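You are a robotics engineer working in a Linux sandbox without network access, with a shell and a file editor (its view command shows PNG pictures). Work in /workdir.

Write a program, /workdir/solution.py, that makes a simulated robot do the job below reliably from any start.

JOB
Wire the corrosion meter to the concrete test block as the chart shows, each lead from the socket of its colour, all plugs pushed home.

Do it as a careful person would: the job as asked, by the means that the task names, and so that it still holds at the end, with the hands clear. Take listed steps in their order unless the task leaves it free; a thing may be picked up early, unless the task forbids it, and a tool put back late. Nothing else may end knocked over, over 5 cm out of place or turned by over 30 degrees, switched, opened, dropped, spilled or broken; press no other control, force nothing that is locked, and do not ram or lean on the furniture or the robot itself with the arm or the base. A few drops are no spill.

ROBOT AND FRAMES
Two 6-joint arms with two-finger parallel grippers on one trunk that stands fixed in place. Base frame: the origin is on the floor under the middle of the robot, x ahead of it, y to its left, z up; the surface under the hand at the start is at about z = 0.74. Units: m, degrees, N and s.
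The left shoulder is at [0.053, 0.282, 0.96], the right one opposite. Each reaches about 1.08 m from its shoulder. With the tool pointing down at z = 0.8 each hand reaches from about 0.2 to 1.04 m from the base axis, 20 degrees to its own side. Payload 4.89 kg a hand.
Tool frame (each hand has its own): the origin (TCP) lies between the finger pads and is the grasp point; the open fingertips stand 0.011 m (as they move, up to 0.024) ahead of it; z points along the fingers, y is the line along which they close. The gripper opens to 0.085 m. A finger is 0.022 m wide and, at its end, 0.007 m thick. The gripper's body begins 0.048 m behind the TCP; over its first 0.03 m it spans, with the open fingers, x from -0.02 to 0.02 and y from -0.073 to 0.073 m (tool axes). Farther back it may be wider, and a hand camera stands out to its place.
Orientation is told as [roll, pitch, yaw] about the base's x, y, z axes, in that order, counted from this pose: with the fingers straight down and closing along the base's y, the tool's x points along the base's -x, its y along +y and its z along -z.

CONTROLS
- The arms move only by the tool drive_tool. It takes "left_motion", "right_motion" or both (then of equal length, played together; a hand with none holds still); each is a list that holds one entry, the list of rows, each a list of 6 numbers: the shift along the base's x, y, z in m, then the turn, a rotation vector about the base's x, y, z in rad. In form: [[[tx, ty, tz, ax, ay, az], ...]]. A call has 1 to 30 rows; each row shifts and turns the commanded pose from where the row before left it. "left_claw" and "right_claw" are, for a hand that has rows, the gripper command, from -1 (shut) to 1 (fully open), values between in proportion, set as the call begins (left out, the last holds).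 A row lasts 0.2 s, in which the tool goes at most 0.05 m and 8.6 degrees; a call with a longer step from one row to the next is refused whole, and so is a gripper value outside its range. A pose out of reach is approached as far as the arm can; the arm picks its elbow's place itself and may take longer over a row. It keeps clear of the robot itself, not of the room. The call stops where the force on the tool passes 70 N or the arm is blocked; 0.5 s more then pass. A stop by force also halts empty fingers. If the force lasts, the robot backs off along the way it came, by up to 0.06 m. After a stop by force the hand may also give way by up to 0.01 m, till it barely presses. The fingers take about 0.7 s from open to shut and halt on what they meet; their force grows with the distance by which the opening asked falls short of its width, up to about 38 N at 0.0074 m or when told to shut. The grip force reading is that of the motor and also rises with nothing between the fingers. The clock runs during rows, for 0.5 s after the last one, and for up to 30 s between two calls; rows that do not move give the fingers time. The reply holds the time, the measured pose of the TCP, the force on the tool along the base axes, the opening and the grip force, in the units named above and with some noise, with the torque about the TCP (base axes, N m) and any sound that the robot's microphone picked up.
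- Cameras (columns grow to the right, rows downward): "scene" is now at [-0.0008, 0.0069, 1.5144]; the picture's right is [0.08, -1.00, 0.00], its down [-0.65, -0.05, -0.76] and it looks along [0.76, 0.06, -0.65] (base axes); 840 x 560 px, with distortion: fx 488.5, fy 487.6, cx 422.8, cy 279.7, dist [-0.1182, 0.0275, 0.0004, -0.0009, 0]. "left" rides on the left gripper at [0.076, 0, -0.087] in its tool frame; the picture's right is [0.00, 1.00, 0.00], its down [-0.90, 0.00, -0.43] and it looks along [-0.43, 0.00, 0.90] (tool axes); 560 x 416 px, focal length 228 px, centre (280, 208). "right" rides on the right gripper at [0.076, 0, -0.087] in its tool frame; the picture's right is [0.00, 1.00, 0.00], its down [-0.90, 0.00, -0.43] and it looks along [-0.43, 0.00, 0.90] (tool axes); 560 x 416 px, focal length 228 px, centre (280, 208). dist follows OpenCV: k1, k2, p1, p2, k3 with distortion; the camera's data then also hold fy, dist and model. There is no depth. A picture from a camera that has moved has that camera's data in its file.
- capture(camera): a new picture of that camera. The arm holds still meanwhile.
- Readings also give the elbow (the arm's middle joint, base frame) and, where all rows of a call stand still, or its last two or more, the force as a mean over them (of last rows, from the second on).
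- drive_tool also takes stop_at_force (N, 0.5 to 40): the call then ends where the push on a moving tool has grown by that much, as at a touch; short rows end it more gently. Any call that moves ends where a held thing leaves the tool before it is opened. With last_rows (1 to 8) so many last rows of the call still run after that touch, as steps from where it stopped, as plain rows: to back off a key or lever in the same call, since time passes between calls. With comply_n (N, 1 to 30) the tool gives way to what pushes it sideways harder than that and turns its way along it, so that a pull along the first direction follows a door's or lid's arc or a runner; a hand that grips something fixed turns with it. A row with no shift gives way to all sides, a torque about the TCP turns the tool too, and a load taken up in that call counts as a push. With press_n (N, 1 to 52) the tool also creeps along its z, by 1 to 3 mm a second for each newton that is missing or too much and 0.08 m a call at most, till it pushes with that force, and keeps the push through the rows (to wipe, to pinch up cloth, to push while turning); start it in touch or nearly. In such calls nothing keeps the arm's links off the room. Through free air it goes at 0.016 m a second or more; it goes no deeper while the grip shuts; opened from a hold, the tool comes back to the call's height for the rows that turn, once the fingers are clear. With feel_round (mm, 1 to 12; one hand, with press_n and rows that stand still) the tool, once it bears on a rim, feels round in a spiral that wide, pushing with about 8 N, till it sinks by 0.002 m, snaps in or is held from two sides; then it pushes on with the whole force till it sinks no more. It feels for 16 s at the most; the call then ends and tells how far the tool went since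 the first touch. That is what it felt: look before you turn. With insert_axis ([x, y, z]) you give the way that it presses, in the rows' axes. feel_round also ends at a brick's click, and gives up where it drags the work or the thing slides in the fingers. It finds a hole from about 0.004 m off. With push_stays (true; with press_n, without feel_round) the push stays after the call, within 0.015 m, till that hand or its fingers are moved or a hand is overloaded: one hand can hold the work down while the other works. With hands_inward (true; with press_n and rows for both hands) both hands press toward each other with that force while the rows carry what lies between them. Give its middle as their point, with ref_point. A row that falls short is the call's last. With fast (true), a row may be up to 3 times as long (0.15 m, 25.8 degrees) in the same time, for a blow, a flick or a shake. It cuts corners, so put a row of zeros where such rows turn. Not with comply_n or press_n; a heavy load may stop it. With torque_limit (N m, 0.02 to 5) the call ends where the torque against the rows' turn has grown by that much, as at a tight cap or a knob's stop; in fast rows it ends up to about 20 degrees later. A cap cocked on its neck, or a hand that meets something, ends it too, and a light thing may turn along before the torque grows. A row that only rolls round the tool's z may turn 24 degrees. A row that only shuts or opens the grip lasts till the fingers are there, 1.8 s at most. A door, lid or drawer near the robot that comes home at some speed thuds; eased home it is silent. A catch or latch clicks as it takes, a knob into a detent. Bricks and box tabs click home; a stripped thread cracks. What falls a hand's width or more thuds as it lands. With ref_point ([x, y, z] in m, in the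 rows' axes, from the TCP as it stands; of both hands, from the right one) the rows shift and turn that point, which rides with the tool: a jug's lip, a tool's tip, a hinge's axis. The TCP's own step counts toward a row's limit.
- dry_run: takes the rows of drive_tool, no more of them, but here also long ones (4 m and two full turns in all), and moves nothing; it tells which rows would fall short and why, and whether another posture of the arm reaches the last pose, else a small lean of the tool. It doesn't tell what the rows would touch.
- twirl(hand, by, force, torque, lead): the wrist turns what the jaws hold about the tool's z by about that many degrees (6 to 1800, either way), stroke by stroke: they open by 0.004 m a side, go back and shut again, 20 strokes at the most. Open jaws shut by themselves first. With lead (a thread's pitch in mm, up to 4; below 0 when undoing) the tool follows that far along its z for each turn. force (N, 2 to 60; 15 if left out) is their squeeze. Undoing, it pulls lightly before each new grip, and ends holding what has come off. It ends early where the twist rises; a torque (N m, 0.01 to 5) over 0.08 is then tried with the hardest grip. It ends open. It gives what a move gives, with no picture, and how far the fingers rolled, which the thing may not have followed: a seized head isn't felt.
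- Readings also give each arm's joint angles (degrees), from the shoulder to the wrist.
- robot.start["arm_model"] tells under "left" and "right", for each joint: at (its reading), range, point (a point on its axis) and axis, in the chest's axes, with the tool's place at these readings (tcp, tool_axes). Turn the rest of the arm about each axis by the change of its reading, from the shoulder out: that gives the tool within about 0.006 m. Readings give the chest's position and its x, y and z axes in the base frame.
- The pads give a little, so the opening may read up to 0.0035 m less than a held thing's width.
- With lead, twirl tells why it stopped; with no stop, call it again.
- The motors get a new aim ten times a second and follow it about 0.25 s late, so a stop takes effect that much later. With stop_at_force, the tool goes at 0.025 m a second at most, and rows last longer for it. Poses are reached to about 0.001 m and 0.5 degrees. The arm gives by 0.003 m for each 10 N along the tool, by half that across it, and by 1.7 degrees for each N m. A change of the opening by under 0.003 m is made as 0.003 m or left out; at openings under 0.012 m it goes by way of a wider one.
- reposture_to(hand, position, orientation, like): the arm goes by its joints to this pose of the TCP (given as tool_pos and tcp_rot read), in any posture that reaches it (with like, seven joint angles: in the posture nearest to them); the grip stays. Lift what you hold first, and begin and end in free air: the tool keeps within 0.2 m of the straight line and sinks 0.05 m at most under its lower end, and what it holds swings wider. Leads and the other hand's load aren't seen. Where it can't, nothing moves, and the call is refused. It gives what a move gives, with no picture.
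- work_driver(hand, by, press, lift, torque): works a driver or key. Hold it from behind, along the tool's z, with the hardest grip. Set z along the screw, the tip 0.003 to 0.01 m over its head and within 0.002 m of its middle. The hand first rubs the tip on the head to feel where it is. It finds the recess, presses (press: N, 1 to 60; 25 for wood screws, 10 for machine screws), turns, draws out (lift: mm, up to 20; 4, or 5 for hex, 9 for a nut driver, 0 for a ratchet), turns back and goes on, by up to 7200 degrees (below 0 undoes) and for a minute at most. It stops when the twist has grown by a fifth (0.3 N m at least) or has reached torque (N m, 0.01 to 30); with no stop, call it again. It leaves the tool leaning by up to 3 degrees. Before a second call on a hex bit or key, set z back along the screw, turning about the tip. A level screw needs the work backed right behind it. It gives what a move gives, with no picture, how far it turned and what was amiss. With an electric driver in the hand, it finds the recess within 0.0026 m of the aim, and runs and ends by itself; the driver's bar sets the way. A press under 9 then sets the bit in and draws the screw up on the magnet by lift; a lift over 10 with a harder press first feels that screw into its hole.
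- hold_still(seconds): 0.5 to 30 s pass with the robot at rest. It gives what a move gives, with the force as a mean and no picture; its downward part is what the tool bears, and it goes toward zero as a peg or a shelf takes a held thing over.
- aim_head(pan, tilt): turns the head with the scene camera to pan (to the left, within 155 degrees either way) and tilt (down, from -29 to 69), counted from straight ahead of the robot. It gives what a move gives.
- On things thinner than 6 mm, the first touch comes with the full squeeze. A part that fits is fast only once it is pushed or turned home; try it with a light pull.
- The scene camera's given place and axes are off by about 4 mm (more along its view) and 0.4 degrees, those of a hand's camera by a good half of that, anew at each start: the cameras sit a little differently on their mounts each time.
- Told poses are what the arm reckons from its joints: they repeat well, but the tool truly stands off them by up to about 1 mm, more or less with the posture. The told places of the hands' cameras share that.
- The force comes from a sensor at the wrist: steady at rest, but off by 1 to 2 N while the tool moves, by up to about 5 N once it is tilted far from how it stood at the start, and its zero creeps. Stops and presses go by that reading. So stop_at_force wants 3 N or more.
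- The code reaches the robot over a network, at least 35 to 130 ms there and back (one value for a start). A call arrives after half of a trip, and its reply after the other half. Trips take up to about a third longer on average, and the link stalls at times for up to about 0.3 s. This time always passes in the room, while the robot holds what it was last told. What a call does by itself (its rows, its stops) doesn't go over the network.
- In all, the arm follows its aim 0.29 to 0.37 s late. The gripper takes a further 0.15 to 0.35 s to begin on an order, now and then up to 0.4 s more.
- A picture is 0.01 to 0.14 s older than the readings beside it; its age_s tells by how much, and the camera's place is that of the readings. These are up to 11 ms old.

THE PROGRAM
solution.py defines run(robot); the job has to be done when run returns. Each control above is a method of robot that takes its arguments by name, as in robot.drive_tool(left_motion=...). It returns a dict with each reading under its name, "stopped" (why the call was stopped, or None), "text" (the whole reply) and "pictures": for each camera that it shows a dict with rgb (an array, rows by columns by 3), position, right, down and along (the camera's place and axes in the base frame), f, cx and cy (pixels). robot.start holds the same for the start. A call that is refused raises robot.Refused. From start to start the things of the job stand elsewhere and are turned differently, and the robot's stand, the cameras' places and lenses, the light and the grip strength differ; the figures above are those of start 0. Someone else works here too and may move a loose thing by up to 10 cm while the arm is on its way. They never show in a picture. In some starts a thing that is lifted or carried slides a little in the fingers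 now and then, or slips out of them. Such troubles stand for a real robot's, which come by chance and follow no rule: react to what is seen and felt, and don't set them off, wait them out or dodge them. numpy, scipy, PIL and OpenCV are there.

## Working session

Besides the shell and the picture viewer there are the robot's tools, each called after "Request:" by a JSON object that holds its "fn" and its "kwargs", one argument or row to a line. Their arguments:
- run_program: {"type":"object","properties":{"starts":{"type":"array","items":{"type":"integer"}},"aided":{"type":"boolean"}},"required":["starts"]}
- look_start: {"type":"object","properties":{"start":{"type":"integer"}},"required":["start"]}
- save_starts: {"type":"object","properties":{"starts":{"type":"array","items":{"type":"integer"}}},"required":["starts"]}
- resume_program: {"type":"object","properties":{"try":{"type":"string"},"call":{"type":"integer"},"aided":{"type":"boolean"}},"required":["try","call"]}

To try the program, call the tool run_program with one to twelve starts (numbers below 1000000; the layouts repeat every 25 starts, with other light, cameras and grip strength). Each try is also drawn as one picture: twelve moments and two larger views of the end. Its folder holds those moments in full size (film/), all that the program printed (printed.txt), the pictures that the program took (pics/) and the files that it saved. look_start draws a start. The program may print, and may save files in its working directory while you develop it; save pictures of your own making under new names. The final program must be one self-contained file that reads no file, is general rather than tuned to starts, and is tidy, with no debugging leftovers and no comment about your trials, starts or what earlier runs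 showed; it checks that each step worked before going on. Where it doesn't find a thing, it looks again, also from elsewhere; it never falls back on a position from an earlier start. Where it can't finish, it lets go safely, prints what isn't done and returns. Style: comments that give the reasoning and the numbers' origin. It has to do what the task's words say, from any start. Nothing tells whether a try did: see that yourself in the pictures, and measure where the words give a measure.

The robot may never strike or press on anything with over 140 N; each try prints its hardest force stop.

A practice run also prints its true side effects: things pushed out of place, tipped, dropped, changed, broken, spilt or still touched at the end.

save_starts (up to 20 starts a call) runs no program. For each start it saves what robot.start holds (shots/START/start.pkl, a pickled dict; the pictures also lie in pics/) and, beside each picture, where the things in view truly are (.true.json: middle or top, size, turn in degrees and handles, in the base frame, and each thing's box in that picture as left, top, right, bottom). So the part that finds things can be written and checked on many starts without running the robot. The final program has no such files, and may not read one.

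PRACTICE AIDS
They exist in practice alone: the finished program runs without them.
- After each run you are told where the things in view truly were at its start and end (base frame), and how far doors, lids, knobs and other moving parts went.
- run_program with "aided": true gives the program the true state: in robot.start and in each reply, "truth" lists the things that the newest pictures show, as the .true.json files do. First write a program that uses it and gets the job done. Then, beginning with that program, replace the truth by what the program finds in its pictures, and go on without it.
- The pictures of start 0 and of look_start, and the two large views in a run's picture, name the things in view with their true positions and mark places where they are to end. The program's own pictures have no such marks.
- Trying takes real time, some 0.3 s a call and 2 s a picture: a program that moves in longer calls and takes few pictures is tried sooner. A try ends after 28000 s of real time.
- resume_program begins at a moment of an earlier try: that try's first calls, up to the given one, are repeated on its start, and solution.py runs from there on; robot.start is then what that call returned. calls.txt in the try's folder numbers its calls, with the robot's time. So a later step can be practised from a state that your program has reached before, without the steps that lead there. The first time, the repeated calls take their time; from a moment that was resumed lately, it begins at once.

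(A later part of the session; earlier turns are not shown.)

Request:
{"fn": "run_program", "kwargs": {
  "starts": [215000,326101,437202,548303,659404,760505,871606,982707,193808,204909,315010,426111]
}}

```text
start 215000: the program ran to its end; ended at 700 s after 292 calls; force stops 0; side effects: none; picture: runs/022_start215000/film.png
truly, at the start (base frame, m): meter lead middle [0.687, 0.054, 0.743]; banana plug middle [0.717, 0.343, 0.746], turned 36.0 degrees; banana plug middle [0.657, -0.235, 0.746], turned -177.0 degrees; meter lead middle [0.782, 0.06, 0.742]; banana plug middle [0.818, 0.351, 0.746], turned 54.0 degrees; banana plug middle [0.747, -0.231, 0.746], turned 78.0 degrees; meter lead middle [0.644, -0.151, 0.742]; banana plug middle [0.64, 0.142, 0.746], turned 65.0 degrees; banana plug middle [0.648, -0.444, 0.746], turned 94.0 degrees; meter lead middle [0.702, -0.036, 0.743]; banana plug middle [0.702, 0.256, 0.746], turned -66.0 degrees; banana plug middle [0.723, -0.327, 0.746], turned 146.0 degrees
truly, at the end (base frame, m): meter lead middle [0.701, -0.051, 0.761]; banana plug middle [0.808, 0.16, 0.79], turned 104.0 degrees; banana plug middle [0.808, -0.26, 0.79], turned 112.0 degrees; meter lead middle [0.708, -0.111, 0.757]; banana plug middle [0.808, 0.11, 0.79], turned 54.0 degrees; banana plug middle [0.808, -0.31, 0.79], turned -81.0 degrees; meter lead middle [0.663, -0.059, 0.761]; banana plug middle [0.808, 0.06, 0.79], turned 69.0 degrees; banana plug middle [0.808, -0.16, 0.79], turned 170.0 degrees; meter lead middle [0.673, -0.074, 0.759]; banana plug middle [0.808, 0.01, 0.79], turned 69.0 degrees; banana plug middle [0.808, -0.21, 0.79], turned 178.0 degrees; guard rod middle [0.876, 0.471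, 0.818], turned 90.0 degrees; spool spacer middle [0.67, 0.491, 0.747], turned 90.0 degrees
All eight plugs are home.

start 326101: the program ran to its end; ended at 697 s after 297 calls; force stops 0; side effects: none; picture: runs/022_start326101/film.png
truly, at the start (base frame, m): meter lead middle [0.677, -0.115, 0.742]; banana plug middle [0.675, 0.178, 0.746], turned 85.0 degrees; banana plug middle [0.679, -0.408, 0.746], turned 71.0 degrees; meter lead middle [0.764, -0.076, 0.742]; banana plug middle [0.774, 0.217, 0.746], turned 59.0 degrees; banana plug middle [0.753, -0.368, 0.746], turned 84.0 degrees; meter lead middle [0.737, 0.058, 0.743]; banana plug middle [0.693, 0.349, 0.746], turned 84.0 degrees; banana plug middle [0.781, -0.232, 0.746], turned -102.0 degrees; meter lead middle [0.615, 0.007, 0.742]; banana plug middle [0.616, 0.3, 0.746], turned 66.0 degrees; banana plug middle [0.615, -0.286, 0.746], turned 126.0 degrees
truly, at the end (base frame, m): meter lead middle [0.698, -0.048, 0.765]; banana plug middle [0.808, 0.16, 0.79], turned -113.0 degrees; banana plug middle [0.808, -0.26, 0.79], turned 102.0 degrees; meter lead middle [0.701, -0.097, 0.758]; banana plug middle [0.808, 0.11, 0.79], turned 65.0 degrees; banana plug middle [0.808, -0.31, 0.79], turned -19.0 degrees; meter lead middle [0.679, -0.038, 0.759]; banana plug middle [0.808, 0.06, 0.79], turned -69.0 degrees; banana plug middle [0.808, -0.16, 0.79], turned 130.0 degrees; meter lead middle [0.662, -0.09, 0.76]; banana plug middle [0.808, 0.01, 0.79], turned 26.0 degrees; banana plug middle [0.808, -0.21, 0.79], turned 117.0 degrees; guard rod middle [0.876, 0.472, 0.818], turned 90.0 degrees; spool spacer middle [0.67, 0.491, 0.747], turned 90.0 degrees
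All eight plugs are home.

start 437202: the program ran to its end; ended at 730 s after 306 calls; force stops 0; side effects: none; picture: runs/022_start437202/film.png
truly, at the start (base frame, m): meter lead middle [0.815, 0.071, 0.743]; banana plug middle [0.78, 0.359, 0.746], turned -142.0 degrees; banana plug middle [0.861, -0.215, 0.746], turned -34.0 degrees; meter lead middle [0.827, -0.034, 0.743]; banana plug middle [0.803, 0.256, 0.749], turned -166.0 degrees; banana plug middle [0.842, -0.325, 0.746], turned 6.0 degrees; meter lead middle [0.685, 0.114, 0.742]; banana plug middle [0.696, 0.407, 0.746], turned 64.0 degrees; banana plug middle [0.675, -0.179, 0.746], turned 92.0 degrees; meter lead middle [0.77, -0.022, 0.742]; banana plug middle [0.734, 0.268, 0.746], turned 73.0 degrees; banana plug middle [0.806, -0.313, 0.746], turned 133.0 degrees
truly, at the end (base frame, m): meter lead middle [0.759, 0.009, 0.757]; banana plug middle [0.857, 0.211, 0.79], turned 81.0 degrees; banana plug middle [0.858, -0.209, 0.79], turned 146.0 degrees; meter lead middle [0.752, -0.05, 0.758]; banana plug middle [0.857, 0.161, 0.79], turned 65.0 degrees; banana plug middle [0.858, -0.259, 0.79], turned 103.0 degrees; meter lead middle [0.712, 0.011, 0.759]; banana plug middle [0.857, 0.111, 0.79], turned 47.0 degrees; banana plug middle [0.858, -0.109, 0.79], turned 163.0 degrees; meter lead middle [0.713, -0.042, 0.759]; banana plug middle [0.857, 0.061, 0.79], turned 70.0 degrees; banana plug middle [0.858, -0.159, 0.79], turned -128.0 degrees; guard rod middle [0.925, 0.523, 0.818], turned 90.0 degrees; spool spacer middle [0.719, 0.542, 0.747], turned 90.0 degrees
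All eight plugs are home.

start 548303: the program ran to its end; ended at 746 s after 306 calls; force stops 0; side effects: none; picture: runs/022_start548303/film.png
truly, at the start (base frame, m): meter lead middle [0.639, 0.025, 0.743]; banana plug middle [0.672, 0.315, 0.746], turned 24.0 degrees; banana plug middle [0.604, -0.264, 0.746], turned 175.0 degrees; meter lead middle [0.79, 0.046, 0.744]; banana plug middle [0.812, 0.337, 0.746], turned 3.0 degrees; banana plug middle [0.784, -0.246, 0.749], turned -177.0 degrees; meter lead middle [0.644, -0.096, 0.743]; banana plug middle [0.628, 0.195, 0.746], turned -46.0 degrees; banana plug middle [0.662, -0.388, 0.746], turned 108.0 degrees; meter lead middle [0.788, -0.108, 0.743]; banana plug middle [0.781, 0.182, 0.747], turned -93.0 degrees; banana plug middle [0.802, -0.398, 0.746], turned 2.0 degrees
truly, at the end (base frame, m): meter lead middle [0.7, -0.05, 0.765]; banana plug middle [0.808, 0.16, 0.79], turned -39.0 degrees; banana plug middle [0.808, -0.26, 0.79], turned -104.0 degrees; meter lead middle [0.704, -0.099, 0.758]; banana plug middle [0.808, 0.11, 0.79], turned 76.0 degrees; banana plug middle [0.808, -0.31, 0.79], turned -1.0 degrees; meter lead middle [0.67, -0.078, 0.757]; banana plug middle [0.808, 0.06, 0.79], turned -3.0 degrees; banana plug middle [0.808, -0.16, 0.79], turned 169.0 degrees; meter lead middle [0.705, -0.098, 0.758]; banana plug middle [0.808, 0.01, 0.79], turned -58.0 degrees; banana plug middle [0.808, -0.21, 0.79], turned 103.0 degrees; guard rod middle [0.876, 0.472, 0.818], turned 90.0 degrees; spool spacer middle [0.67, 0.491, 0.747], turned 90.0 degrees
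All eight plugs are home.

start 659404: the program ran to its end; ended at 743 s after 307 calls; force stops 0; side effects: none; picture: runs/022_start659404/film.png
truly, at the start (base frame, m): meter lead middle [0.733, 0.007, 0.742]; banana plug middle [0.685, 0.296, 0.746], turned 113.0 degrees; banana plug middle [0.786, -0.282, 0.746], turned 88.0 degrees; meter lead middle [0.76, 0.016, 0.743]; banana plug middle [0.792, 0.302, 0.746], turned -66.0 degrees; banana plug middle [0.738, -0.266, 0.746], turned 180.0 degrees; meter lead middle [0.621, -0.129, 0.742]; banana plug middle [0.614, 0.164, 0.746], turned 67.0 degrees; banana plug middle [0.628, -0.422, 0.746], turned 95.0 degrees; meter lead middle [0.806, -0.159, 0.742]; banana plug middle [0.791, 0.133, 0.746], turned 98.0 degrees; banana plug middle [0.822, -0.452, 0.746], turned 158.0 degrees
truly, at the end (base frame, m): meter lead middle [0.705, -0.045, 0.757]; banana plug middle [0.808, 0.16, 0.79], turned 93.0 degrees; banana plug middle [0.808, -0.26, 0.79], turned 129.0 degrees; meter lead middle [0.702, -0.097, 0.758]; banana plug middle [0.808, 0.11, 0.79], turned 16.0 degrees; banana plug middle [0.808, -0.31, 0.79], turned 164.0 degrees; meter lead middle [0.662, -0.058, 0.76]; banana plug middle [0.808, 0.06, 0.79], turned 81.0 degrees; banana plug middle [0.808, -0.16, 0.79], turned 106.0 degrees; meter lead middle [0.665, -0.117, 0.759]; banana plug middle [0.808, 0.01, 0.79], turned 67.0 degrees; banana plug middle [0.808, -0.21, 0.79], turned -180.0 degrees; guard rod middle [0.876, 0.471, 0.818], turned 90.0 degrees
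All eight plugs are home.

start 760505: the program ran to its end; ended at 697 s after 289 calls; force stops 0; side effects: none; picture: runs/022_start760505/film.png
truly, at the start (base frame, m): meter lead middle [0.732, -0.156, 0.744]; banana plug middle [0.667, 0.118, 0.746], turned -73.0 degrees; banana plug middle [0.784, -0.439, 0.746], turned -78.0 degrees; meter lead middle [0.737, 0.003, 0.743]; banana plug middle [0.715, 0.294, 0.746], turned 59.0 degrees; banana plug middle [0.738, -0.288, 0.746], turned -70.0 degrees; meter lead middle [0.631, -0.014, 0.742]; banana plug middle [0.629, 0.278, 0.746], turned 67.0 degrees; banana plug middle [0.634, -0.308, 0.746], turned 94.0 degrees; meter lead middle [0.703, -0.103, 0.743]; banana plug middle [0.701, 0.189, 0.746], turned 45.0 degrees; banana plug middle [0.706, -0.395, 0.746], turned 162.0 degrees
truly, at the end (base frame, m): meter lead middle [0.709, -0.055, 0.757]; banana plug middle [0.808, 0.16, 0.79], turned 104.0 degrees; banana plug middle [0.808, -0.26, 0.79], turned 139.0 degrees; meter lead middle [0.703, -0.106, 0.757]; banana plug middle [0.808, 0.11, 0.79], turned 82.0 degrees; banana plug middle [0.808, -0.31, 0.79], turned 59.0 degrees; meter lead middle [0.662, -0.042, 0.76]; banana plug middle [0.808, 0.06, 0.79], turned 87.0 degrees; banana plug middle [0.808, -0.16, 0.79], turned 103.0 degrees; meter lead middle [0.663, -0.096, 0.759]; banana plug middle [0.808, 0.01, 0.79], turned 76.0 degrees; banana plug middle [0.808, -0.21, 0.79], turned 87.0 degrees; guard rod middle [0.876, 0.471, 0.818], turned 90.0 degrees; spool spacer middle [0.67, 0.491, 0.747], turned 90.0 degrees
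All eight plugs are home.

start 871606: the program ran to its end; ended at 744 s after 297 calls; force stops 0; side effects: none; picture: runs/022_start871606/film.png
truly, at the start (base frame, m): meter lead middle [0.7, -0.168, 0.742]; banana plug middle [0.662, 0.123, 0.746], turned 92.0 degrees; banana plug middle [0.739, -0.458, 0.746], turned 79.0 degrees; meter lead middle [0.775, -0.059, 0.742]; banana plug middle [0.771, 0.233, 0.746], turned 8.0 degrees; banana plug middle [0.774, -0.348, 0.746], turned 166.0 degrees; meter lead middle [0.612, -0.113, 0.742]; banana plug middle [0.624, 0.18, 0.746], turned 64.0 degrees; banana plug middle [0.601, -0.406, 0.746], turned 92.0 degrees; meter lead middle [0.766, -0.155, 0.743]; banana plug middle [0.724, 0.134, 0.746], turned 19.0 degrees; banana plug middle [0.81, -0.444, 0.746], turned 176.0 degrees; spool spacer middle [0.67, 0.491, 0.747], turned 90.0 degrees; guard rod middle [0.876, 0.471, 0.818], turned 90.0 degrees; spool spacer middle [0.735, 0.522, 0.747], turned 90.0 degrees
truly, at the end (base frame, m): meter lead middle [0.701, -0.055, 0.759]; banana plug middle [0.808, 0.16, 0.79], turned 121.0 degrees; banana plug middle [0.808, -0.26, 0.79], turned -150.0 degrees; meter lead middle [0.705, -0.097, 0.758]; banana plug middle [0.808, 0.11, 0.79], turned 84.0 degrees; banana plug middle [0.808, -0.31, 0.79], turned 53.0 degrees; meter lead middle [0.662, -0.057, 0.759]; banana plug middle [0.808, 0.06, 0.79], turned 61.0 degrees; banana plug middle [0.808, -0.16, 0.79], turned 107.0 degrees; meter lead middle [0.664, -0.118, 0.759]; banana plug middle [0.808, 0.01, 0.79], turned 73.0 degrees; banana plug middle [0.808, -0.21, 0.79], turned -98.0 degrees; guard rod middle [0.876, 0.471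, 0.818], turned 90.0 degrees; spool spacer middle [0.67, 0.491, 0.747], turned 90.0 degrees
All eight plugs are home.

start 982707: the program ran to its end; ended at 755 s after 317 calls; force stops 0; side effects: none; picture: runs/022_start982707/film.png
truly, at the start (base frame, m): meter lead middle [0.66, -0.025, 0.742]; banana plug middle [0.657, 0.265, 0.746], turned -55.0 degrees; banana plug middle [0.657, -0.316, 0.746], turned -23.0 degrees; meter lead middle [0.793, -0.03, 0.742]; banana plug middle [0.805, 0.263, 0.746], turned 58.0 degrees; banana plug middle [0.78, -0.323, 0.746], turned 82.0 degrees; meter lead middle [0.61, -0.194, 0.742]; banana plug middle [0.638, 0.088, 0.746], turned -28.0 degrees; banana plug middle [0.604, -0.483, 0.746], turned 101.0 degrees; meter lead middle [0.725, -0.079, 0.742]; banana plug middle [0.745, 0.213, 0.746], turned 62.0 degrees; banana plug middle [0.705, -0.372, 0.746], turned 122.0 degrees; spool spacer middle [0.67, 0.441, 0.747], turned 90.0 degrees
truly, at the end (base frame, m): meter lead middle [0.702, -0.101, 0.759]; banana plug middle [0.808, 0.11, 0.79], turned 77.0 degrees; banana plug middle [0.808, -0.31, 0.79], turned 124.0 degrees; meter lead middle [0.705, -0.147, 0.758]; banana plug middle [0.808, 0.06, 0.79], turned 64.0 degrees; banana plug middle [0.808, -0.36, 0.79], turned 43.0 degrees; meter lead middle [0.666, -0.111, 0.76]; banana plug middle [0.808, 0.01, 0.79], turned 76.0 degrees; banana plug middle [0.808, -0.21, 0.79], turned -126.0 degrees; meter lead middle [0.665, -0.122, 0.761]; banana plug middle [0.808, -0.04, 0.79], turned 78.0 degrees; banana plug middle [0.808, -0.26, 0.79], turned 129.0 degrees; guard rod middle [0.876, 0.421, 0.818], turned 90.0 degrees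; spool spacer middle [0.67, 0.441, 0.747], turned 90.0 degrees
All eight plugs are home.

start 193808: the program ran to its end; ended at 707 s after 296 calls; force stops 0; side effects: none; picture: runs/022_start193808/film.png
truly, at the start (base frame, m): meter lead middle [0.654, -0.039, 0.743]; banana plug middle [0.644, 0.25, 0.746], turned 174.0 degrees; banana plug middle [0.667, -0.33, 0.746], turned -5.0 degrees; meter lead middle [0.767, -0.173, 0.742]; banana plug middle [0.784, 0.119, 0.746], turned 57.0 degrees; banana plug middle [0.75, -0.466, 0.746], turned 82.0 degrees; meter lead middle [0.637, -0.134, 0.743]; banana plug middle [0.651, 0.154, 0.75], turned 9.0 degrees; banana plug middle [0.634, -0.424, 0.746], turned -91.0 degrees; meter lead middle [0.742, -0.005, 0.742]; banana plug middle [0.758, 0.288, 0.746], turned 63.0 degrees; banana plug middle [0.725, -0.297, 0.746], turned 123.0 degrees; guard rod middle [0.876, 0.421, 0.818], turned 90.0 degrees; spool spacer middle [0.67, 0.441, 0.747], turned 90.0 degrees
truly, at the end (base frame, m): meter lead middle [0.701, -0.1, 0.76]; banana plug middle [0.808, 0.11, 0.79], turned 128.0 degrees; banana plug middle [0.808, -0.31, 0.79], turned -170.0 degrees; meter lead middle [0.713, -0.168, 0.757]; banana plug middle [0.808, 0.06, 0.79], turned 68.0 degrees; banana plug middle [0.808, -0.36, 0.79], turned -133.0 degrees; meter lead middle [0.668, -0.116, 0.757]; banana plug middle [0.808, 0.01, 0.79], turned -7.0 degrees; banana plug middle [0.808, -0.21, 0.79], turned 107.0 degrees; meter lead middle [0.667, -0.119, 0.762]; banana plug middle [0.808, -0.04, 0.79], turned 82.0 degrees; banana plug middle [0.808, -0.26, 0.79], turned 180.0 degrees; guard rod middle [0.876, 0.421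, 0.818], turned 90.0 degrees; spool spacer middle [0.67, 0.441, 0.747], turned 90.0 degrees
All eight plugs are home.

start 204909: the program ran to its end; ended at 654 s after 267 calls; force stops 0; side effects: none; picture: runs/022_start204909/film.png
truly, at the start (base frame, m): meter lead middle [0.597, -0.116, 0.742]; banana plug middle [0.597, 0.177, 0.746], turned 83.0 degrees; banana plug middle [0.598, -0.409, 0.746], turned 71.0 degrees; meter lead middle [0.77, -0.102, 0.742]; banana plug middle [0.792, 0.19, 0.746], turned 56.0 degrees; banana plug middle [0.748, -0.395, 0.746], turned 81.0 degrees; meter lead middle [0.662, -0.133, 0.743]; banana plug middle [0.669, 0.159, 0.746], turned 171.0 degrees; banana plug middle [0.656, -0.426, 0.746], turned 17.0 degrees; meter lead middle [0.659, -0.071, 0.742]; banana plug middle [0.634, 0.215, 0.746], turned 46.0 degrees; banana plug middle [0.713, -0.357, 0.746], turned 144.0 degrees
truly, at the end (base frame, m): meter lead middle [0.699, -0.151, 0.767]; banana plug middle [0.808, 0.06, 0.79], turned -13.0 degrees; banana plug middle [0.808, -0.36, 0.79], turned -107.0 degrees; meter lead middle [0.715, -0.209, 0.756]; banana plug middle [0.808, 0.01, 0.79], turned -19.0 degrees; banana plug middle [0.808, -0.41, 0.79], turned -172.0 degrees; meter lead middle [0.678, -0.168, 0.755]; banana plug middle [0.808, -0.04, 0.79], turned 79.0 degrees; banana plug middle [0.808, -0.26, 0.79], turned 152.0 degrees; meter lead middle [0.671, -0.164, 0.759]; banana plug middle [0.808, -0.09, 0.79], turned 15.0 degrees; banana plug middle [0.808, -0.31, 0.79], turned 102.0 degrees; guard rod middle [0.876, 0.372, 0.818], turned 90.0 degrees; spool spacer middle [0.67, 0.391, 0.747], turned 90.0 degrees
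All eight plugs are home.

start 315010: the program ran to its end; ended at 753 s after 307 calls; force stops 0; side effects: none; picture: runs/022_start315010/film.png
truly, at the start (base frame, m): meter lead middle [0.721, -0.231, 0.746]; banana plug middle [0.794, 0.052, 0.746], turned -102.0 degrees; banana plug middle [0.654, -0.518, 0.746], turned -17.0 degrees; meter lead middle [0.708, -0.082, 0.745]; banana plug middle [0.656, 0.206, 0.746], turned 14.0 degrees; banana plug middle [0.756, -0.368, 0.746], turned -159.0 degrees; meter lead middle [0.611, -0.22, 0.742]; banana plug middle [0.604, 0.073, 0.746], turned 67.0 degrees; banana plug middle [0.619, -0.513, 0.746], turned 95.0 degrees; meter lead middle [0.749, -0.076, 0.743]; banana plug middle [0.758, 0.216, 0.746], turned 38.0 degrees; banana plug middle [0.723, -0.367, 0.747], turned -93.0 degrees; guard rod middle [0.876, 0.371, 0.818], turned 90.0 degrees; spool spacer middle [0.67, 0.391, 0.747], turned 90.0 degrees; spool spacer middle [0.735, 0.422, 0.747], turned 90.0 degrees; guard rod middle [0.876, 0.43, 0.818], turned 90.0 degrees
truly, at the end (base frame, m): meter lead middle [0.718, -0.164, 0.758]; banana plug middle [0.808, 0.06, 0.79], turned -108.0 degrees; banana plug middle [0.808, -0.36, 0.79], turned 90.0 degrees; meter lead middle [0.728, -0.196, 0.76]; banana plug middle [0.808, 0.01, 0.79], turned -90.0 degrees; banana plug middle [0.808, -0.41, 0.79], turned -88.0 degrees; meter lead middle [0.662, -0.149, 0.759]; banana plug middle [0.808, -0.04, 0.79], turned 64.0 degrees; banana plug middle [0.808, -0.26, 0.79], turned 140.0 degrees; meter lead middle [0.725, -0.138, 0.757]; banana plug middle [0.808, -0.09, 0.79], turned 90.0 degrees; banana plug middle [0.808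, -0.31, 0.79], turned 104.0 degrees; guard rod middle [0.876, 0.371, 0.818], turned 90.0 degrees; spool spacer middle [0.67, 0.391, 0.747], turned 90.0 degrees
All eight plugs are home.

start 426111: the program ran to its end; ended at 718 s after 306 calls; force stops 0; side effects: none; picture: runs/022_start426111/film.png
truly, at the start (base frame, m): meter lead middle [0.683, -0.079, 0.742]; banana plug middle [0.727, 0.208, 0.746], turned 50.0 degrees; banana plug middle [0.679, -0.372, 0.746], turned 73.0 degrees; meter lead middle [0.785, 0.069, 0.742]; banana plug middle [0.77, 0.362, 0.746], turned 68.0 degrees; banana plug middle [0.801, -0.223, 0.746], turned 81.0 degrees; meter lead middle [0.649, 0.008, 0.742]; banana plug middle [0.668, 0.301, 0.746], turned 58.0 degrees; banana plug middle [0.632, -0.284, 0.746], turned 87.0 degrees; meter lead middle [0.763, -0.134, 0.743]; banana plug middle [0.809, 0.156, 0.747], turned -108.0 degrees; banana plug middle [0.745, -0.426, 0.746], turned 105.0 degrees
truly, at the end (base frame, m): meter lead middle [0.7, -0.055, 0.76]; banana plug middle [0.808, 0.16, 0.79], turned 94.0 degrees; banana plug middle [0.808, -0.26, 0.79], turned 129.0 degrees; meter lead middle [0.704, -0.095, 0.758]; banana plug middle [0.808, 0.11, 0.79], turned -3.0 degrees; banana plug middle [0.808, -0.31, 0.79], turned 118.0 degrees; meter lead middle [0.661, -0.052, 0.76]; banana plug middle [0.808, 0.06, 0.79], turned 2.0 degrees; banana plug middle [0.808, -0.16, 0.79], turned -143.0 degrees; meter lead middle [0.669, -0.114, 0.761]; banana plug middle [0.808, 0.01, 0.79], turned 51.0 degrees; banana plug middle [0.808, -0.21, 0.79], turned -145.0 degrees; guard rod middle [0.876, 0.471, 0.818], turned 90.0 degrees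; spool spacer middle [0.67, 0.491, 0.747], turned 90.0 degrees
All eight plugs are home.
```

```bash
cd /workdir && md5sum solution.py final_v1.py && wc -l solution.py && ls runs | tail -15 && ls runs/022_start426111
```

```text
55ef8831d0768cf69c5f7ae87bf3eb64  solution.py
55ef8831d0768cf69c5f7ae87bf3eb64  final_v1.py
1294 solution.py
021_start14016
021_start14019
021_start14021
022_start193808
022_start204909
022_start215000
022_start315010
022_start326101
022_start426111
022_start437202
022_start548303
022_start659404
022_start760505
022_start871606
022_start982707
calls.txt
film
film.png
pics
printed.txt
solution.py
```

View /workdir/runs/022_start426111/film.png

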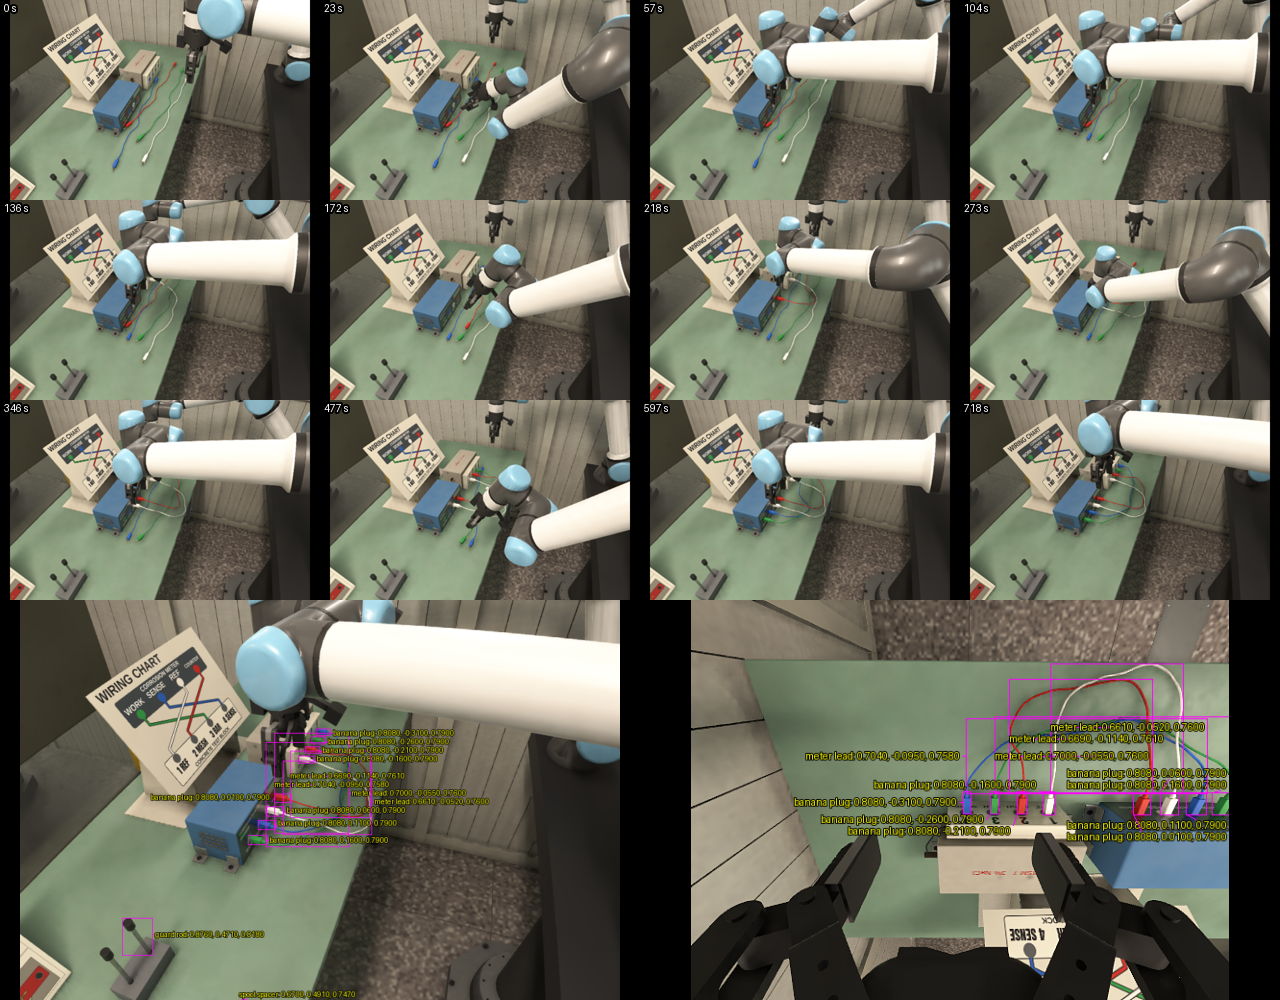

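Request:
{"fn": "run_program", "kwargs": {
  "starts": [537212,648313,759414,860515,971616,182717,293818,304919,415020,526121,637222,748323],
  "aided": false
}}

```text
start 537212: the program ran to its end; ended at 706 s after 295 calls; force stops 0; side effects: none; picture: runs/023_start537212/film.png
truly, at the start (base frame, m): meter lead middle [0.695, 0.101, 0.744]; banana plug middle [0.713, 0.39, 0.746], turned -9.0 degrees; banana plug middle [0.673, -0.187, 0.749], turned -178.0 degrees; meter lead middle [0.75, 0.077, 0.742]; banana plug middle [0.757, 0.37, 0.746], turned 78.0 degrees; banana plug middle [0.704, -0.21, 0.746], turned 34.0 degrees; meter lead middle [0.686, -0.03, 0.743]; banana plug middle [0.684, 0.257, 0.747], turned -90.0 degrees; banana plug middle [0.684, -0.32, 0.746], turned -38.0 degrees; meter lead middle [0.77, -0.1, 0.742]; banana plug middle [0.776, 0.193, 0.746], turned 67.0 degrees; banana plug middle [0.762, -0.393, 0.746], turned 125.0 degrees
truly, at the end (base frame, m): meter lead middle [0.7, -0.006, 0.761]; banana plug middle [0.808, 0.21, 0.79], turned 114.0 degrees; banana plug middle [0.808, -0.21, 0.79], turned 111.0 degrees; meter lead middle [0.701, -0.055, 0.76]; banana plug middle [0.808, 0.16, 0.79], turned 61.0 degrees; banana plug middle [0.808, -0.26, 0.79], turned 27.0 degrees; meter lead middle [0.663, -0.007, 0.759]; banana plug middle [0.808, 0.11, 0.79], turned -13.0 degrees; banana plug middle [0.808, -0.11, 0.79], turned 135.0 degrees; meter lead middle [0.693, -0.095, 0.76]; banana plug middle [0.808, 0.06, 0.79], turned 11.0 degrees; banana plug middle [0.808, -0.16, 0.79], turned -155.0 degrees; guard rod middle [0.876, 0.521, 0.818], turned 90.0 degrees; spool spacer middle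 [0.67, 0.541, 0.747], turned 90.0 degrees
All eight plugs are home.

start 648313: the program ran to its end; ended at 633 s after 264 calls; force stops 0; side effects: none; picture: runs/023_start648313/film.png
truly, at the start (base frame, m): meter lead middle [0.688, 0.127, 0.742]; banana plug middle [0.716, 0.419, 0.746], turned 81.0 degrees; banana plug middle [0.66, -0.164, 0.746], turned 63.0 degrees; meter lead middle [0.782, 0.003, 0.742]; banana plug middle [0.763, 0.296, 0.746], turned 64.0 degrees; banana plug middle [0.8, -0.289, 0.746], turned 89.0 degrees; meter lead middle [0.703, -0.068, 0.743]; banana plug middle [0.651, 0.22, 0.746], turned 152.0 degrees; banana plug middle [0.735, -0.359, 0.746], turned 53.0 degrees; meter lead middle [0.705, -0.028, 0.742]; banana plug middle [0.72, 0.264, 0.746], turned 37.0 degrees; banana plug middle [0.69, -0.319, 0.746], turned 147.0 degrees
truly, at the end (base frame, m): meter lead middle [0.696, 0.048, 0.764]; banana plug middle [0.808, 0.26, 0.79], turned 0.0 degrees; banana plug middle [0.808, -0.16, 0.79], turned 90.0 degrees; meter lead middle [0.704, -0.006, 0.756]; banana plug middle [0.808, 0.21, 0.79], turned 65.0 degrees; banana plug middle [0.808, -0.21, 0.79], turned 82.0 degrees; meter lead middle [0.693, -0.009, 0.759]; banana plug middle [0.808, 0.16, 0.79], turned -65.0 degrees; banana plug middle [0.808, -0.06, 0.79], turned 128.0 degrees; meter lead middle [0.678, 0.01, 0.76]; banana plug middle [0.808, 0.11, 0.79], turned 72.0 degrees; banana plug middle [0.808, -0.11, 0.79], turned -163.0 degrees; guard rod middle [0.876, 0.571, 0.818], turned 90.0 degrees; spool spacer middle [0.67, 0.591, 0.747], turned 90.0 degrees
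All eight plugs are home.

start 759414: the program ran to its end; ended at 695 s after 291 calls; force stops 0; side effects: none; picture: runs/023_start759414/film.png
truly, at the start (base frame, m): meter lead middle [0.723, 0.061, 0.742]; banana plug middle [0.746, 0.353, 0.746], turned 80.0 degrees; banana plug middle [0.7, -0.231, 0.746], turned 67.0 degrees; meter lead middle [0.801, 0.005, 0.743]; banana plug middle [0.801, 0.295, 0.746], turned -144.0 degrees; banana plug middle [0.816, -0.284, 0.749], turned 1.0 degrees; meter lead middle [0.656, 0.084, 0.742]; banana plug middle [0.649, 0.377, 0.746], turned 68.0 degrees; banana plug middle [0.664, -0.209, 0.746], turned 95.0 degrees; meter lead middle [0.787, -0.08, 0.744]; banana plug middle [0.785, 0.208, 0.746], turned -26.0 degrees; banana plug middle [0.811, -0.37, 0.746], turned 143.0 degrees
truly, at the end (base frame, m): meter lead middle [0.749, 0.002, 0.762]; banana plug middle [0.857, 0.211, 0.79], turned 90.0 degrees; banana plug middle [0.858, -0.209, 0.79], turned -94.0 degrees; meter lead middle [0.751, -0.047, 0.759]; banana plug middle [0.857, 0.161, 0.79], turned 55.0 degrees; banana plug middle [0.858, -0.259, 0.79], turned 46.0 degrees; meter lead middle [0.711, 0.0, 0.759]; banana plug middle [0.857, 0.111, 0.79], turned 63.0 degrees; banana plug middle [0.858, -0.109, 0.79], turned 139.0 degrees; meter lead middle [0.751, -0.101, 0.758]; banana plug middle [0.857, 0.061, 0.79], turned 65.0 degrees; banana plug middle [0.858, -0.159, 0.79], turned 107.0 degrees; guard rod middle [0.925, 0.523, 0.818], turned 90.0 degrees; spool spacer middle [0.719, 0.542, 0.747], turned 90.0 degrees
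All eight plugs are home.

start 860515: the program ran to its end; ended at 643 s after 269 calls; force stops 0; side effects: none; picture: runs/023_start860515/film.png
truly, at the start (base frame, m): meter lead middle [0.667, 0.027, 0.742]; banana plug middle [0.66, 0.319, 0.746], turned 90.0 degrees; banana plug middle [0.636, -0.264, 0.746], turned 55.0 degrees; meter lead middle [0.753, 0.007, 0.742]; banana plug middle [0.763, 0.3, 0.746], turned 59.0 degrees; banana plug middle [0.743, -0.286, 0.746], turned 83.0 degrees; meter lead middle [0.631, -0.065, 0.742]; banana plug middle [0.655, 0.225, 0.746], turned 39.0 degrees; banana plug middle [0.608, -0.356, 0.746], turned 70.0 degrees; meter lead middle [0.7, -0.123, 0.742]; banana plug middle [0.714, 0.169, 0.746], turned 63.0 degrees; banana plug middle [0.686, -0.416, 0.746], turned 121.0 degrees
truly, at the end (base frame, m): meter lead middle [0.704, -0.054, 0.759]; banana plug middle [0.808, 0.16, 0.79], turned 63.0 degrees; banana plug middle [0.808, -0.26, 0.79], turned 162.0 degrees; meter lead middle [0.701, -0.095, 0.758]; banana plug middle [0.808, 0.11, 0.79], turned 38.0 degrees; banana plug middle [0.808, -0.31, 0.79], turned 173.0 degrees; meter lead middle [0.662, -0.054, 0.759]; banana plug middle [0.808, 0.06, 0.79], turned 61.0 degrees; banana plug middle [0.808, -0.16, 0.79], turned -157.0 degrees; meter lead middle [0.662, -0.098, 0.759]; banana plug middle [0.808, 0.01, 0.79], turned -5.0 degrees; banana plug middle [0.808, -0.21, 0.79], turned -154.0 degrees; guard rod middle [0.876, 0.471, 0.818], turned 90.0 degrees; spool spacer middle [0.67, 0.491, 0.747], turned 90.0 degrees
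All eight plugs are home.

start 971616: the program ran to its end; ended at 690 s after 283 calls; force stops 0; side effects: none; picture: runs/023_start971616/film.png
truly, at the start (base frame, m): meter lead middle [0.684, 0.126, 0.743]; banana plug middle [0.663, 0.416, 0.746], turned 177.0 degrees; banana plug middle [0.705, -0.165, 0.746], turned 2.0 degrees; meter lead middle [0.854, 0.15, 0.742]; banana plug middle [0.848, 0.443, 0.746], turned 62.0 degrees; banana plug middle [0.86, -0.143, 0.746], turned 86.0 degrees; meter lead middle [0.673, 0.024, 0.742]; banana plug middle [0.702, 0.315, 0.746], turned 46.0 degrees; banana plug middle [0.665, -0.27, 0.746], turned 91.0 degrees; meter lead middle [0.765, 0.024, 0.742]; banana plug middle [0.776, 0.317, 0.746], turned 64.0 degrees; banana plug middle [0.756, -0.269, 0.746], turned 124.0 degrees
truly, at the end (base frame, m): meter lead middle [0.749, 0.049, 0.766]; banana plug middle [0.858, 0.26, 0.79], turned 148.0 degrees; banana plug middle [0.858, -0.16, 0.79], turned 136.0 degrees; meter lead middle [0.753, -0.002, 0.757]; banana plug middle [0.858, 0.21, 0.79], turned -9.0 degrees; banana plug middle [0.858, -0.209, 0.79], turned -94.0 degrees; meter lead middle [0.712, 0.042, 0.759]; banana plug middle [0.858, 0.16, 0.79], turned 61.0 degrees; banana plug middle [0.858, -0.06, 0.79], turned -146.0 degrees; meter lead middle [0.717, -0.004, 0.758]; banana plug middle [0.858, 0.11, 0.79], turned -83.0 degrees; banana plug middle [0.858, -0.11, 0.79], turned -139.0 degrees; guard rod middle [0.926, 0.572, 0.818], turned 90.0 degrees; spool spacer middle [0.72, 0.591, 0.747], turned 90.0 degrees
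All eight plugs are home.

start 182717: the program ran to its end; ended at 665 s after 280 calls; force stops 0; side effects: none; picture: runs/023_start182717/film.png
truly, at the start (base frame, m): meter lead middle [0.669, -0.141, 0.742]; banana plug middle [0.657, 0.152, 0.746], turned 70.0 degrees; banana plug middle [0.678, -0.434, 0.746], turned 75.0 degrees; meter lead middle [0.741, 0.016, 0.742]; banana plug middle [0.708, 0.303, 0.746], turned 14.0 degrees; banana plug middle [0.778, -0.272, 0.746], turned 21.0 degrees; meter lead middle [0.677, -0.155, 0.743]; banana plug middle [0.616, 0.127, 0.746], turned 150.0 degrees; banana plug middle [0.715, -0.441, 0.746], turned 27.0 degrees; meter lead middle [0.748, -0.07, 0.744]; banana plug middle [0.768, 0.222, 0.746], turned 145.0 degrees; banana plug middle [0.724, -0.361, 0.746], turned 147.0 degrees; guard rod middle [0.876, 0.471, 0.818], turned 90.0 degrees; spool spacer middle [0.67, 0.491, 0.747], turned 90.0 degrees; guard rod middle [0.876, 0.53, 0.818], turned 90.0 degrees; spool spacer middle [0.735, 0.522, 0.747], turned 90.0 degrees
truly, at the end (base frame, m): meter lead middle [0.698, -0.05, 0.769]; banana plug middle [0.808, 0.16, 0.79], turned 143.0 degrees; banana plug middle [0.808, -0.26, 0.79], turned -127.0 degrees; meter lead middle [0.719, -0.115, 0.757]; banana plug middle [0.808, 0.11, 0.79], turned 74.0 degrees; banana plug middle [0.808, -0.31, 0.79], turned -151.0 degrees; meter lead middle [0.672, -0.076, 0.762]; banana plug middle [0.808, 0.06, 0.79], turned -90.0 degrees; banana plug middle [0.808, -0.16, 0.79], turned -163.0 degrees; meter lead middle [0.698, -0.057, 0.755]; banana plug middle [0.808, 0.01, 0.79], turned 87.0 degrees; banana plug middle [0.808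, -0.21, 0.79], turned 104.0 degrees; guard rod middle [0.876, 0.471, 0.818], turned 90.0 degrees; spool spacer middle [0.67, 0.491, 0.747], turned 90.0 degrees
All eight plugs are home.

start 293818: the program ran to its end; ended at 743 s after 309 calls; force stops 0; side effects: none; picture: runs/023_start293818/film.png
truly, at the start (base frame, m): meter lead middle [0.66, 0.012, 0.743]; banana plug middle [0.646, 0.301, 0.746], turned -128.0 degrees; banana plug middle [0.675, -0.277, 0.746], turned -177.0 degrees; meter lead middle [0.76, 0.061, 0.742]; banana plug middle [0.8, 0.342, 0.746], turned -7.0 degrees; banana plug middle [0.702, -0.213, 0.746], turned 17.0 degrees; meter lead middle [0.668, -0.126, 0.746]; banana plug middle [0.646, 0.161, 0.747], turned -90.0 degrees; banana plug middle [0.666, -0.412, 0.746], turned -49.0 degrees; meter lead middle [0.769, -0.061, 0.743]; banana plug middle [0.803, 0.221, 0.746], turned 140.0 degrees; banana plug middle [0.726, -0.342, 0.746], turned -130.0 degrees; spool spacer middle [0.67, 0.491, 0.747], turned 90.0 degrees
truly, at the end (base frame, m): meter lead middle [0.7, -0.047, 0.758]; banana plug middle [0.808, 0.16, 0.79], turned 105.0 degrees; banana plug middle [0.808, -0.26, 0.79], turned -126.0 degrees; meter lead middle [0.703, -0.101, 0.761]; banana plug middle [0.808, 0.11, 0.79], turned 79.0 degrees; banana plug middle [0.808, -0.31, 0.79], turned -156.0 degrees; meter lead middle [0.702, -0.109, 0.762]; banana plug middle [0.808, 0.06, 0.79], turned 76.0 degrees; banana plug middle [0.808, -0.16, 0.79], turned 111.0 degrees; meter lead middle [0.739, -0.076, 0.762]; banana plug middle [0.808, 0.01, 0.79], turned 66.0 degrees; banana plug middle [0.808, -0.21, 0.79], turned 49.0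 degrees; guard rod middle [0.876, 0.472, 0.818], turned 90.0 degrees
All eight plugs are home.

start 304919: the program ran to its end; ended at 673 s after 283 calls; force stops 0; side effects: none; picture: runs/023_start304919/film.png
truly, at the start (base frame, m): meter lead middle [0.757, -0.092, 0.742]; banana plug middle [0.708, 0.197, 0.746], turned 107.0 degrees; banana plug middle [0.805, -0.381, 0.746], turned 98.0 degrees; meter lead middle [0.713, -0.076, 0.744]; banana plug middle [0.666, 0.21, 0.746], turned -21.0 degrees; banana plug middle [0.764, -0.361, 0.747], turned -75.0 degrees; meter lead middle [0.627, -0.209, 0.742]; banana plug middle [0.614, 0.084, 0.746], turned 69.0 degrees; banana plug middle [0.639, -0.502, 0.746], turned 96.0 degrees; meter lead middle [0.741, -0.259, 0.742]; banana plug middle [0.717, 0.028, 0.746], turned -66.0 degrees; banana plug middle [0.764, -0.549, 0.746], turned -180.0 degrees; spool spacer middle [0.67, 0.391, 0.747], turned 90.0 degrees
truly, at the end (base frame, m): meter lead middle [0.709, -0.139, 0.756]; banana plug middle [0.808, 0.06, 0.79], turned 60.0 degrees; banana plug middle [0.808, -0.36, 0.79], turned -109.0 degrees; meter lead middle [0.699, -0.199, 0.759]; banana plug middle [0.808, 0.01, 0.79], turned 78.0 degrees; banana plug middle [0.808, -0.41, 0.79], turned 145.0 degrees; meter lead middle [0.662, -0.16, 0.759]; banana plug middle [0.808, -0.04, 0.79], turned 72.0 degrees; banana plug middle [0.808, -0.26, 0.79], turned 147.0 degrees; meter lead middle [0.69, -0.237, 0.764]; banana plug middle [0.808, -0.09, 0.79], turned 76.0 degrees; banana plug middle [0.808, -0.31, 0.79], turned 93.0 degrees; guard rod middle [0.876, 0.371, 0.818], turned 90.0 degrees; spool spacer middle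 [0.67, 0.391, 0.747], turned 90.0 degrees
All eight plugs are home.

start 415020: the program ran to its end; ended at 689 s after 286 calls; force stops 0; side effects: none; picture: runs/023_start415020/film.png
truly, at the start (base frame, m): meter lead middle [0.787, 0.028, 0.742]; banana plug middle [0.799, 0.321, 0.746], turned 82.0 degrees; banana plug middle [0.775, -0.265, 0.746], turned 69.0 degrees; meter lead middle [0.642, 0.052, 0.743]; banana plug middle [0.641, 0.345, 0.746], turned 69.0 degrees; banana plug middle [0.676, -0.237, 0.747], turned -71.0 degrees; meter lead middle [0.665, -0.065, 0.742]; banana plug middle [0.683, 0.227, 0.746], turned 50.0 degrees; banana plug middle [0.635, -0.355, 0.746], turned 109.0 degrees; meter lead middle [0.735, 0.015, 0.742]; banana plug middle [0.759, 0.307, 0.746], turned 61.0 degrees; banana plug middle [0.711, -0.277, 0.746], turned 122.0 degrees; spool spacer middle [0.67, 0.491, 0.747], turned 90.0 degrees
truly, at the end (base frame, m): meter lead middle [0.734, -0.046, 0.754]; banana plug middle [0.808, 0.16, 0.79], turned 110.0 degrees; banana plug middle [0.808, -0.26, 0.79], turned -109.0 degrees; meter lead middle [0.699, -0.098, 0.766]; banana plug middle [0.808, 0.11, 0.79], turned 89.0 degrees; banana plug middle [0.808, -0.31, 0.79], turned 175.0 degrees; meter lead middle [0.681, -0.049, 0.76]; banana plug middle [0.808, 0.06, 0.79], turned -1.0 degrees; banana plug middle [0.808, -0.16, 0.79], turned 105.0 degrees; meter lead middle [0.672, -0.065, 0.759]; banana plug middle [0.808, 0.01, 0.79], turned 53.0 degrees; banana plug middle [0.808, -0.21, 0.79], turned -122.0 degrees; guard rod middle [0.876, 0.471, 0.818], turned 90.0 degrees; spool spacer middle [0.67, 0.491, 0.747], turned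 90.0 degrees
All eight plugs are home.

start 526121: the program ran to its end; ended at 697 s after 297 calls; force stops 0; side effects: none; picture: runs/023_start526121/film.png
truly, at the start (base frame, m): meter lead middle [0.704, 0.048, 0.742]; banana plug middle [0.735, 0.339, 0.746], turned 127.0 degrees; banana plug middle [0.672, -0.243, 0.746], turned 68.0 degrees; meter lead middle [0.779, 0.006, 0.742]; banana plug middle [0.778, 0.299, 0.746], turned 59.0 degrees; banana plug middle [0.78, -0.287, 0.746], turned 84.0 degrees; meter lead middle [0.641, -0.1, 0.742]; banana plug middle [0.646, 0.193, 0.746], turned 70.0 degrees; banana plug middle [0.637, -0.393, 0.746], turned 92.0 degrees; meter lead middle [0.744, -0.144, 0.743]; banana plug middle [0.663, 0.133, 0.747], turned -59.0 degrees; banana plug middle [0.788, -0.433, 0.746], turned 174.0 degrees
truly, at the end (base frame, m): meter lead middle [0.703, -0.051, 0.758]; banana plug middle [0.808, 0.16, 0.79], turned 51.0 degrees; banana plug middle [0.808, -0.26, 0.79], turned -133.0 degrees; meter lead middle [0.704, -0.099, 0.757]; banana plug middle [0.808, 0.11, 0.79], turned 62.0 degrees; banana plug middle [0.808, -0.31, 0.79], turned -175.0 degrees; meter lead middle [0.662, -0.053, 0.759]; banana plug middle [0.808, 0.06, 0.79], turned 67.0 degrees; banana plug middle [0.808, -0.16, 0.79], turned 137.0 degrees; meter lead middle [0.663, -0.114, 0.759]; banana plug middle [0.808, 0.01, 0.79], turned 72.0 degrees; banana plug middle [0.808, -0.21, 0.79], turned 160.0 degrees; guard rod middle [0.876, 0.471, 0.818], turned 90.0 degrees; spool spacer middle [0.67, 0.491, 0.747], turned 90.0 degrees
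All eight plugs are home.

start 637222: the program ran to its end; ended at 864 s after 346 calls; force stops 0; side effects: none; picture: runs/023_start637222/film.png
truly, at the start (base frame, m): meter lead middle [0.725, -0.173, 0.742]; banana plug middle [0.677, 0.116, 0.746], turned 89.0 degrees; banana plug middle [0.772, -0.462, 0.746], turned 79.0 degrees; meter lead middle [0.735, 0.04, 0.743]; banana plug middle [0.696, 0.325, 0.746], turned -7.0 degrees; banana plug middle [0.796, -0.231, 0.747], turned -55.0 degrees; meter lead middle [0.648, -0.099, 0.742]; banana plug middle [0.619, 0.192, 0.746], turned 72.0 degrees; banana plug middle [0.677, -0.391, 0.746], turned 100.0 degrees; meter lead middle [0.768, -0.065, 0.743]; banana plug middle [0.773, 0.226, 0.746], turned 101.0 degrees; banana plug middle [0.768, -0.357, 0.746], turned 166.0 degrees
truly, at the end (base frame, m): meter lead middle [0.712, -0.048, 0.756]; banana plug middle [0.808, 0.16, 0.79], turned 66.0 degrees; banana plug middle [0.808, -0.26, 0.79], turned 107.0 degrees; meter lead middle [0.713, -0.116, 0.758]; banana plug middle [0.808, 0.11, 0.79], turned 53.0 degrees; banana plug middle [0.808, -0.31, 0.79], turned 108.0 degrees; meter lead middle [0.662, -0.054, 0.759]; banana plug middle [0.808, 0.06, 0.79], turned 22.0 degrees; banana plug middle [0.808, -0.16, 0.79], turned -119.0 degrees; meter lead middle [0.71, -0.07, 0.765]; banana plug middle [0.808, 0.01, 0.79], turned 77.0 degrees; banana plug middle [0.808, -0.21, 0.79], turned 104.0 degrees; guard rod middle [0.876, 0.472, 0.818], turned 90.0 degrees; spool spacer middle [0.67, 0.491, 0.747], turned 90.0 degrees
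All eight plugs are home.

start 748323: the program ran to its end; ended at 725 s after 304 calls; force stops 0; side effects: none; picture: runs/023_start748323/film.png
truly, at the start (base frame, m): meter lead middle [0.724, -0.173, 0.743]; banana plug middle [0.677, 0.115, 0.746], turned 16.0 degrees; banana plug middle [0.766, -0.462, 0.746], turned 166.0 degrees; meter lead middle [0.733, 0.046, 0.743]; banana plug middle [0.709, 0.333, 0.746], turned -8.0 degrees; banana plug middle [0.762, -0.242, 0.746], turned -126.0 degrees; meter lead middle [0.64, -0.138, 0.742]; banana plug middle [0.637, 0.155, 0.746], turned 67.0 degrees; banana plug middle [0.643, -0.431, 0.746], turned 94.0 degrees; meter lead middle [0.753, -0.032, 0.743]; banana plug middle [0.768, 0.259, 0.746], turned 85.0 degrees; banana plug middle [0.73, -0.323, 0.746], turned 130.0 degrees
truly, at the end (base frame, m): meter lead middle [0.712, -0.064, 0.757]; banana plug middle [0.808, 0.16, 0.79], turned 102.0 degrees; banana plug middle [0.808, -0.26, 0.79], turned -111.0 degrees; meter lead middle [0.713, -0.103, 0.756]; banana plug middle [0.808, 0.11, 0.79], turned 86.0 degrees; banana plug middle [0.808, -0.31, 0.79], turned 35.0 degrees; meter lead middle [0.662, -0.056, 0.76]; banana plug middle [0.808, 0.06, 0.79], turned 88.0 degrees; banana plug middle [0.808, -0.16, 0.79], turned 127.0 degrees; meter lead middle [0.694, -0.037, 0.759]; banana plug middle [0.808, 0.01, 0.79], turned 57.0 degrees; banana plug middle [0.808, -0.21, 0.79], turned 111.0 degrees; guard rod middle [0.876, 0.471, 0.818], turned 90.0 degrees; spool spacer middle [0.67, 0.491, 0.747], turned 90.0 degrees
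All eight plugs are home.
```

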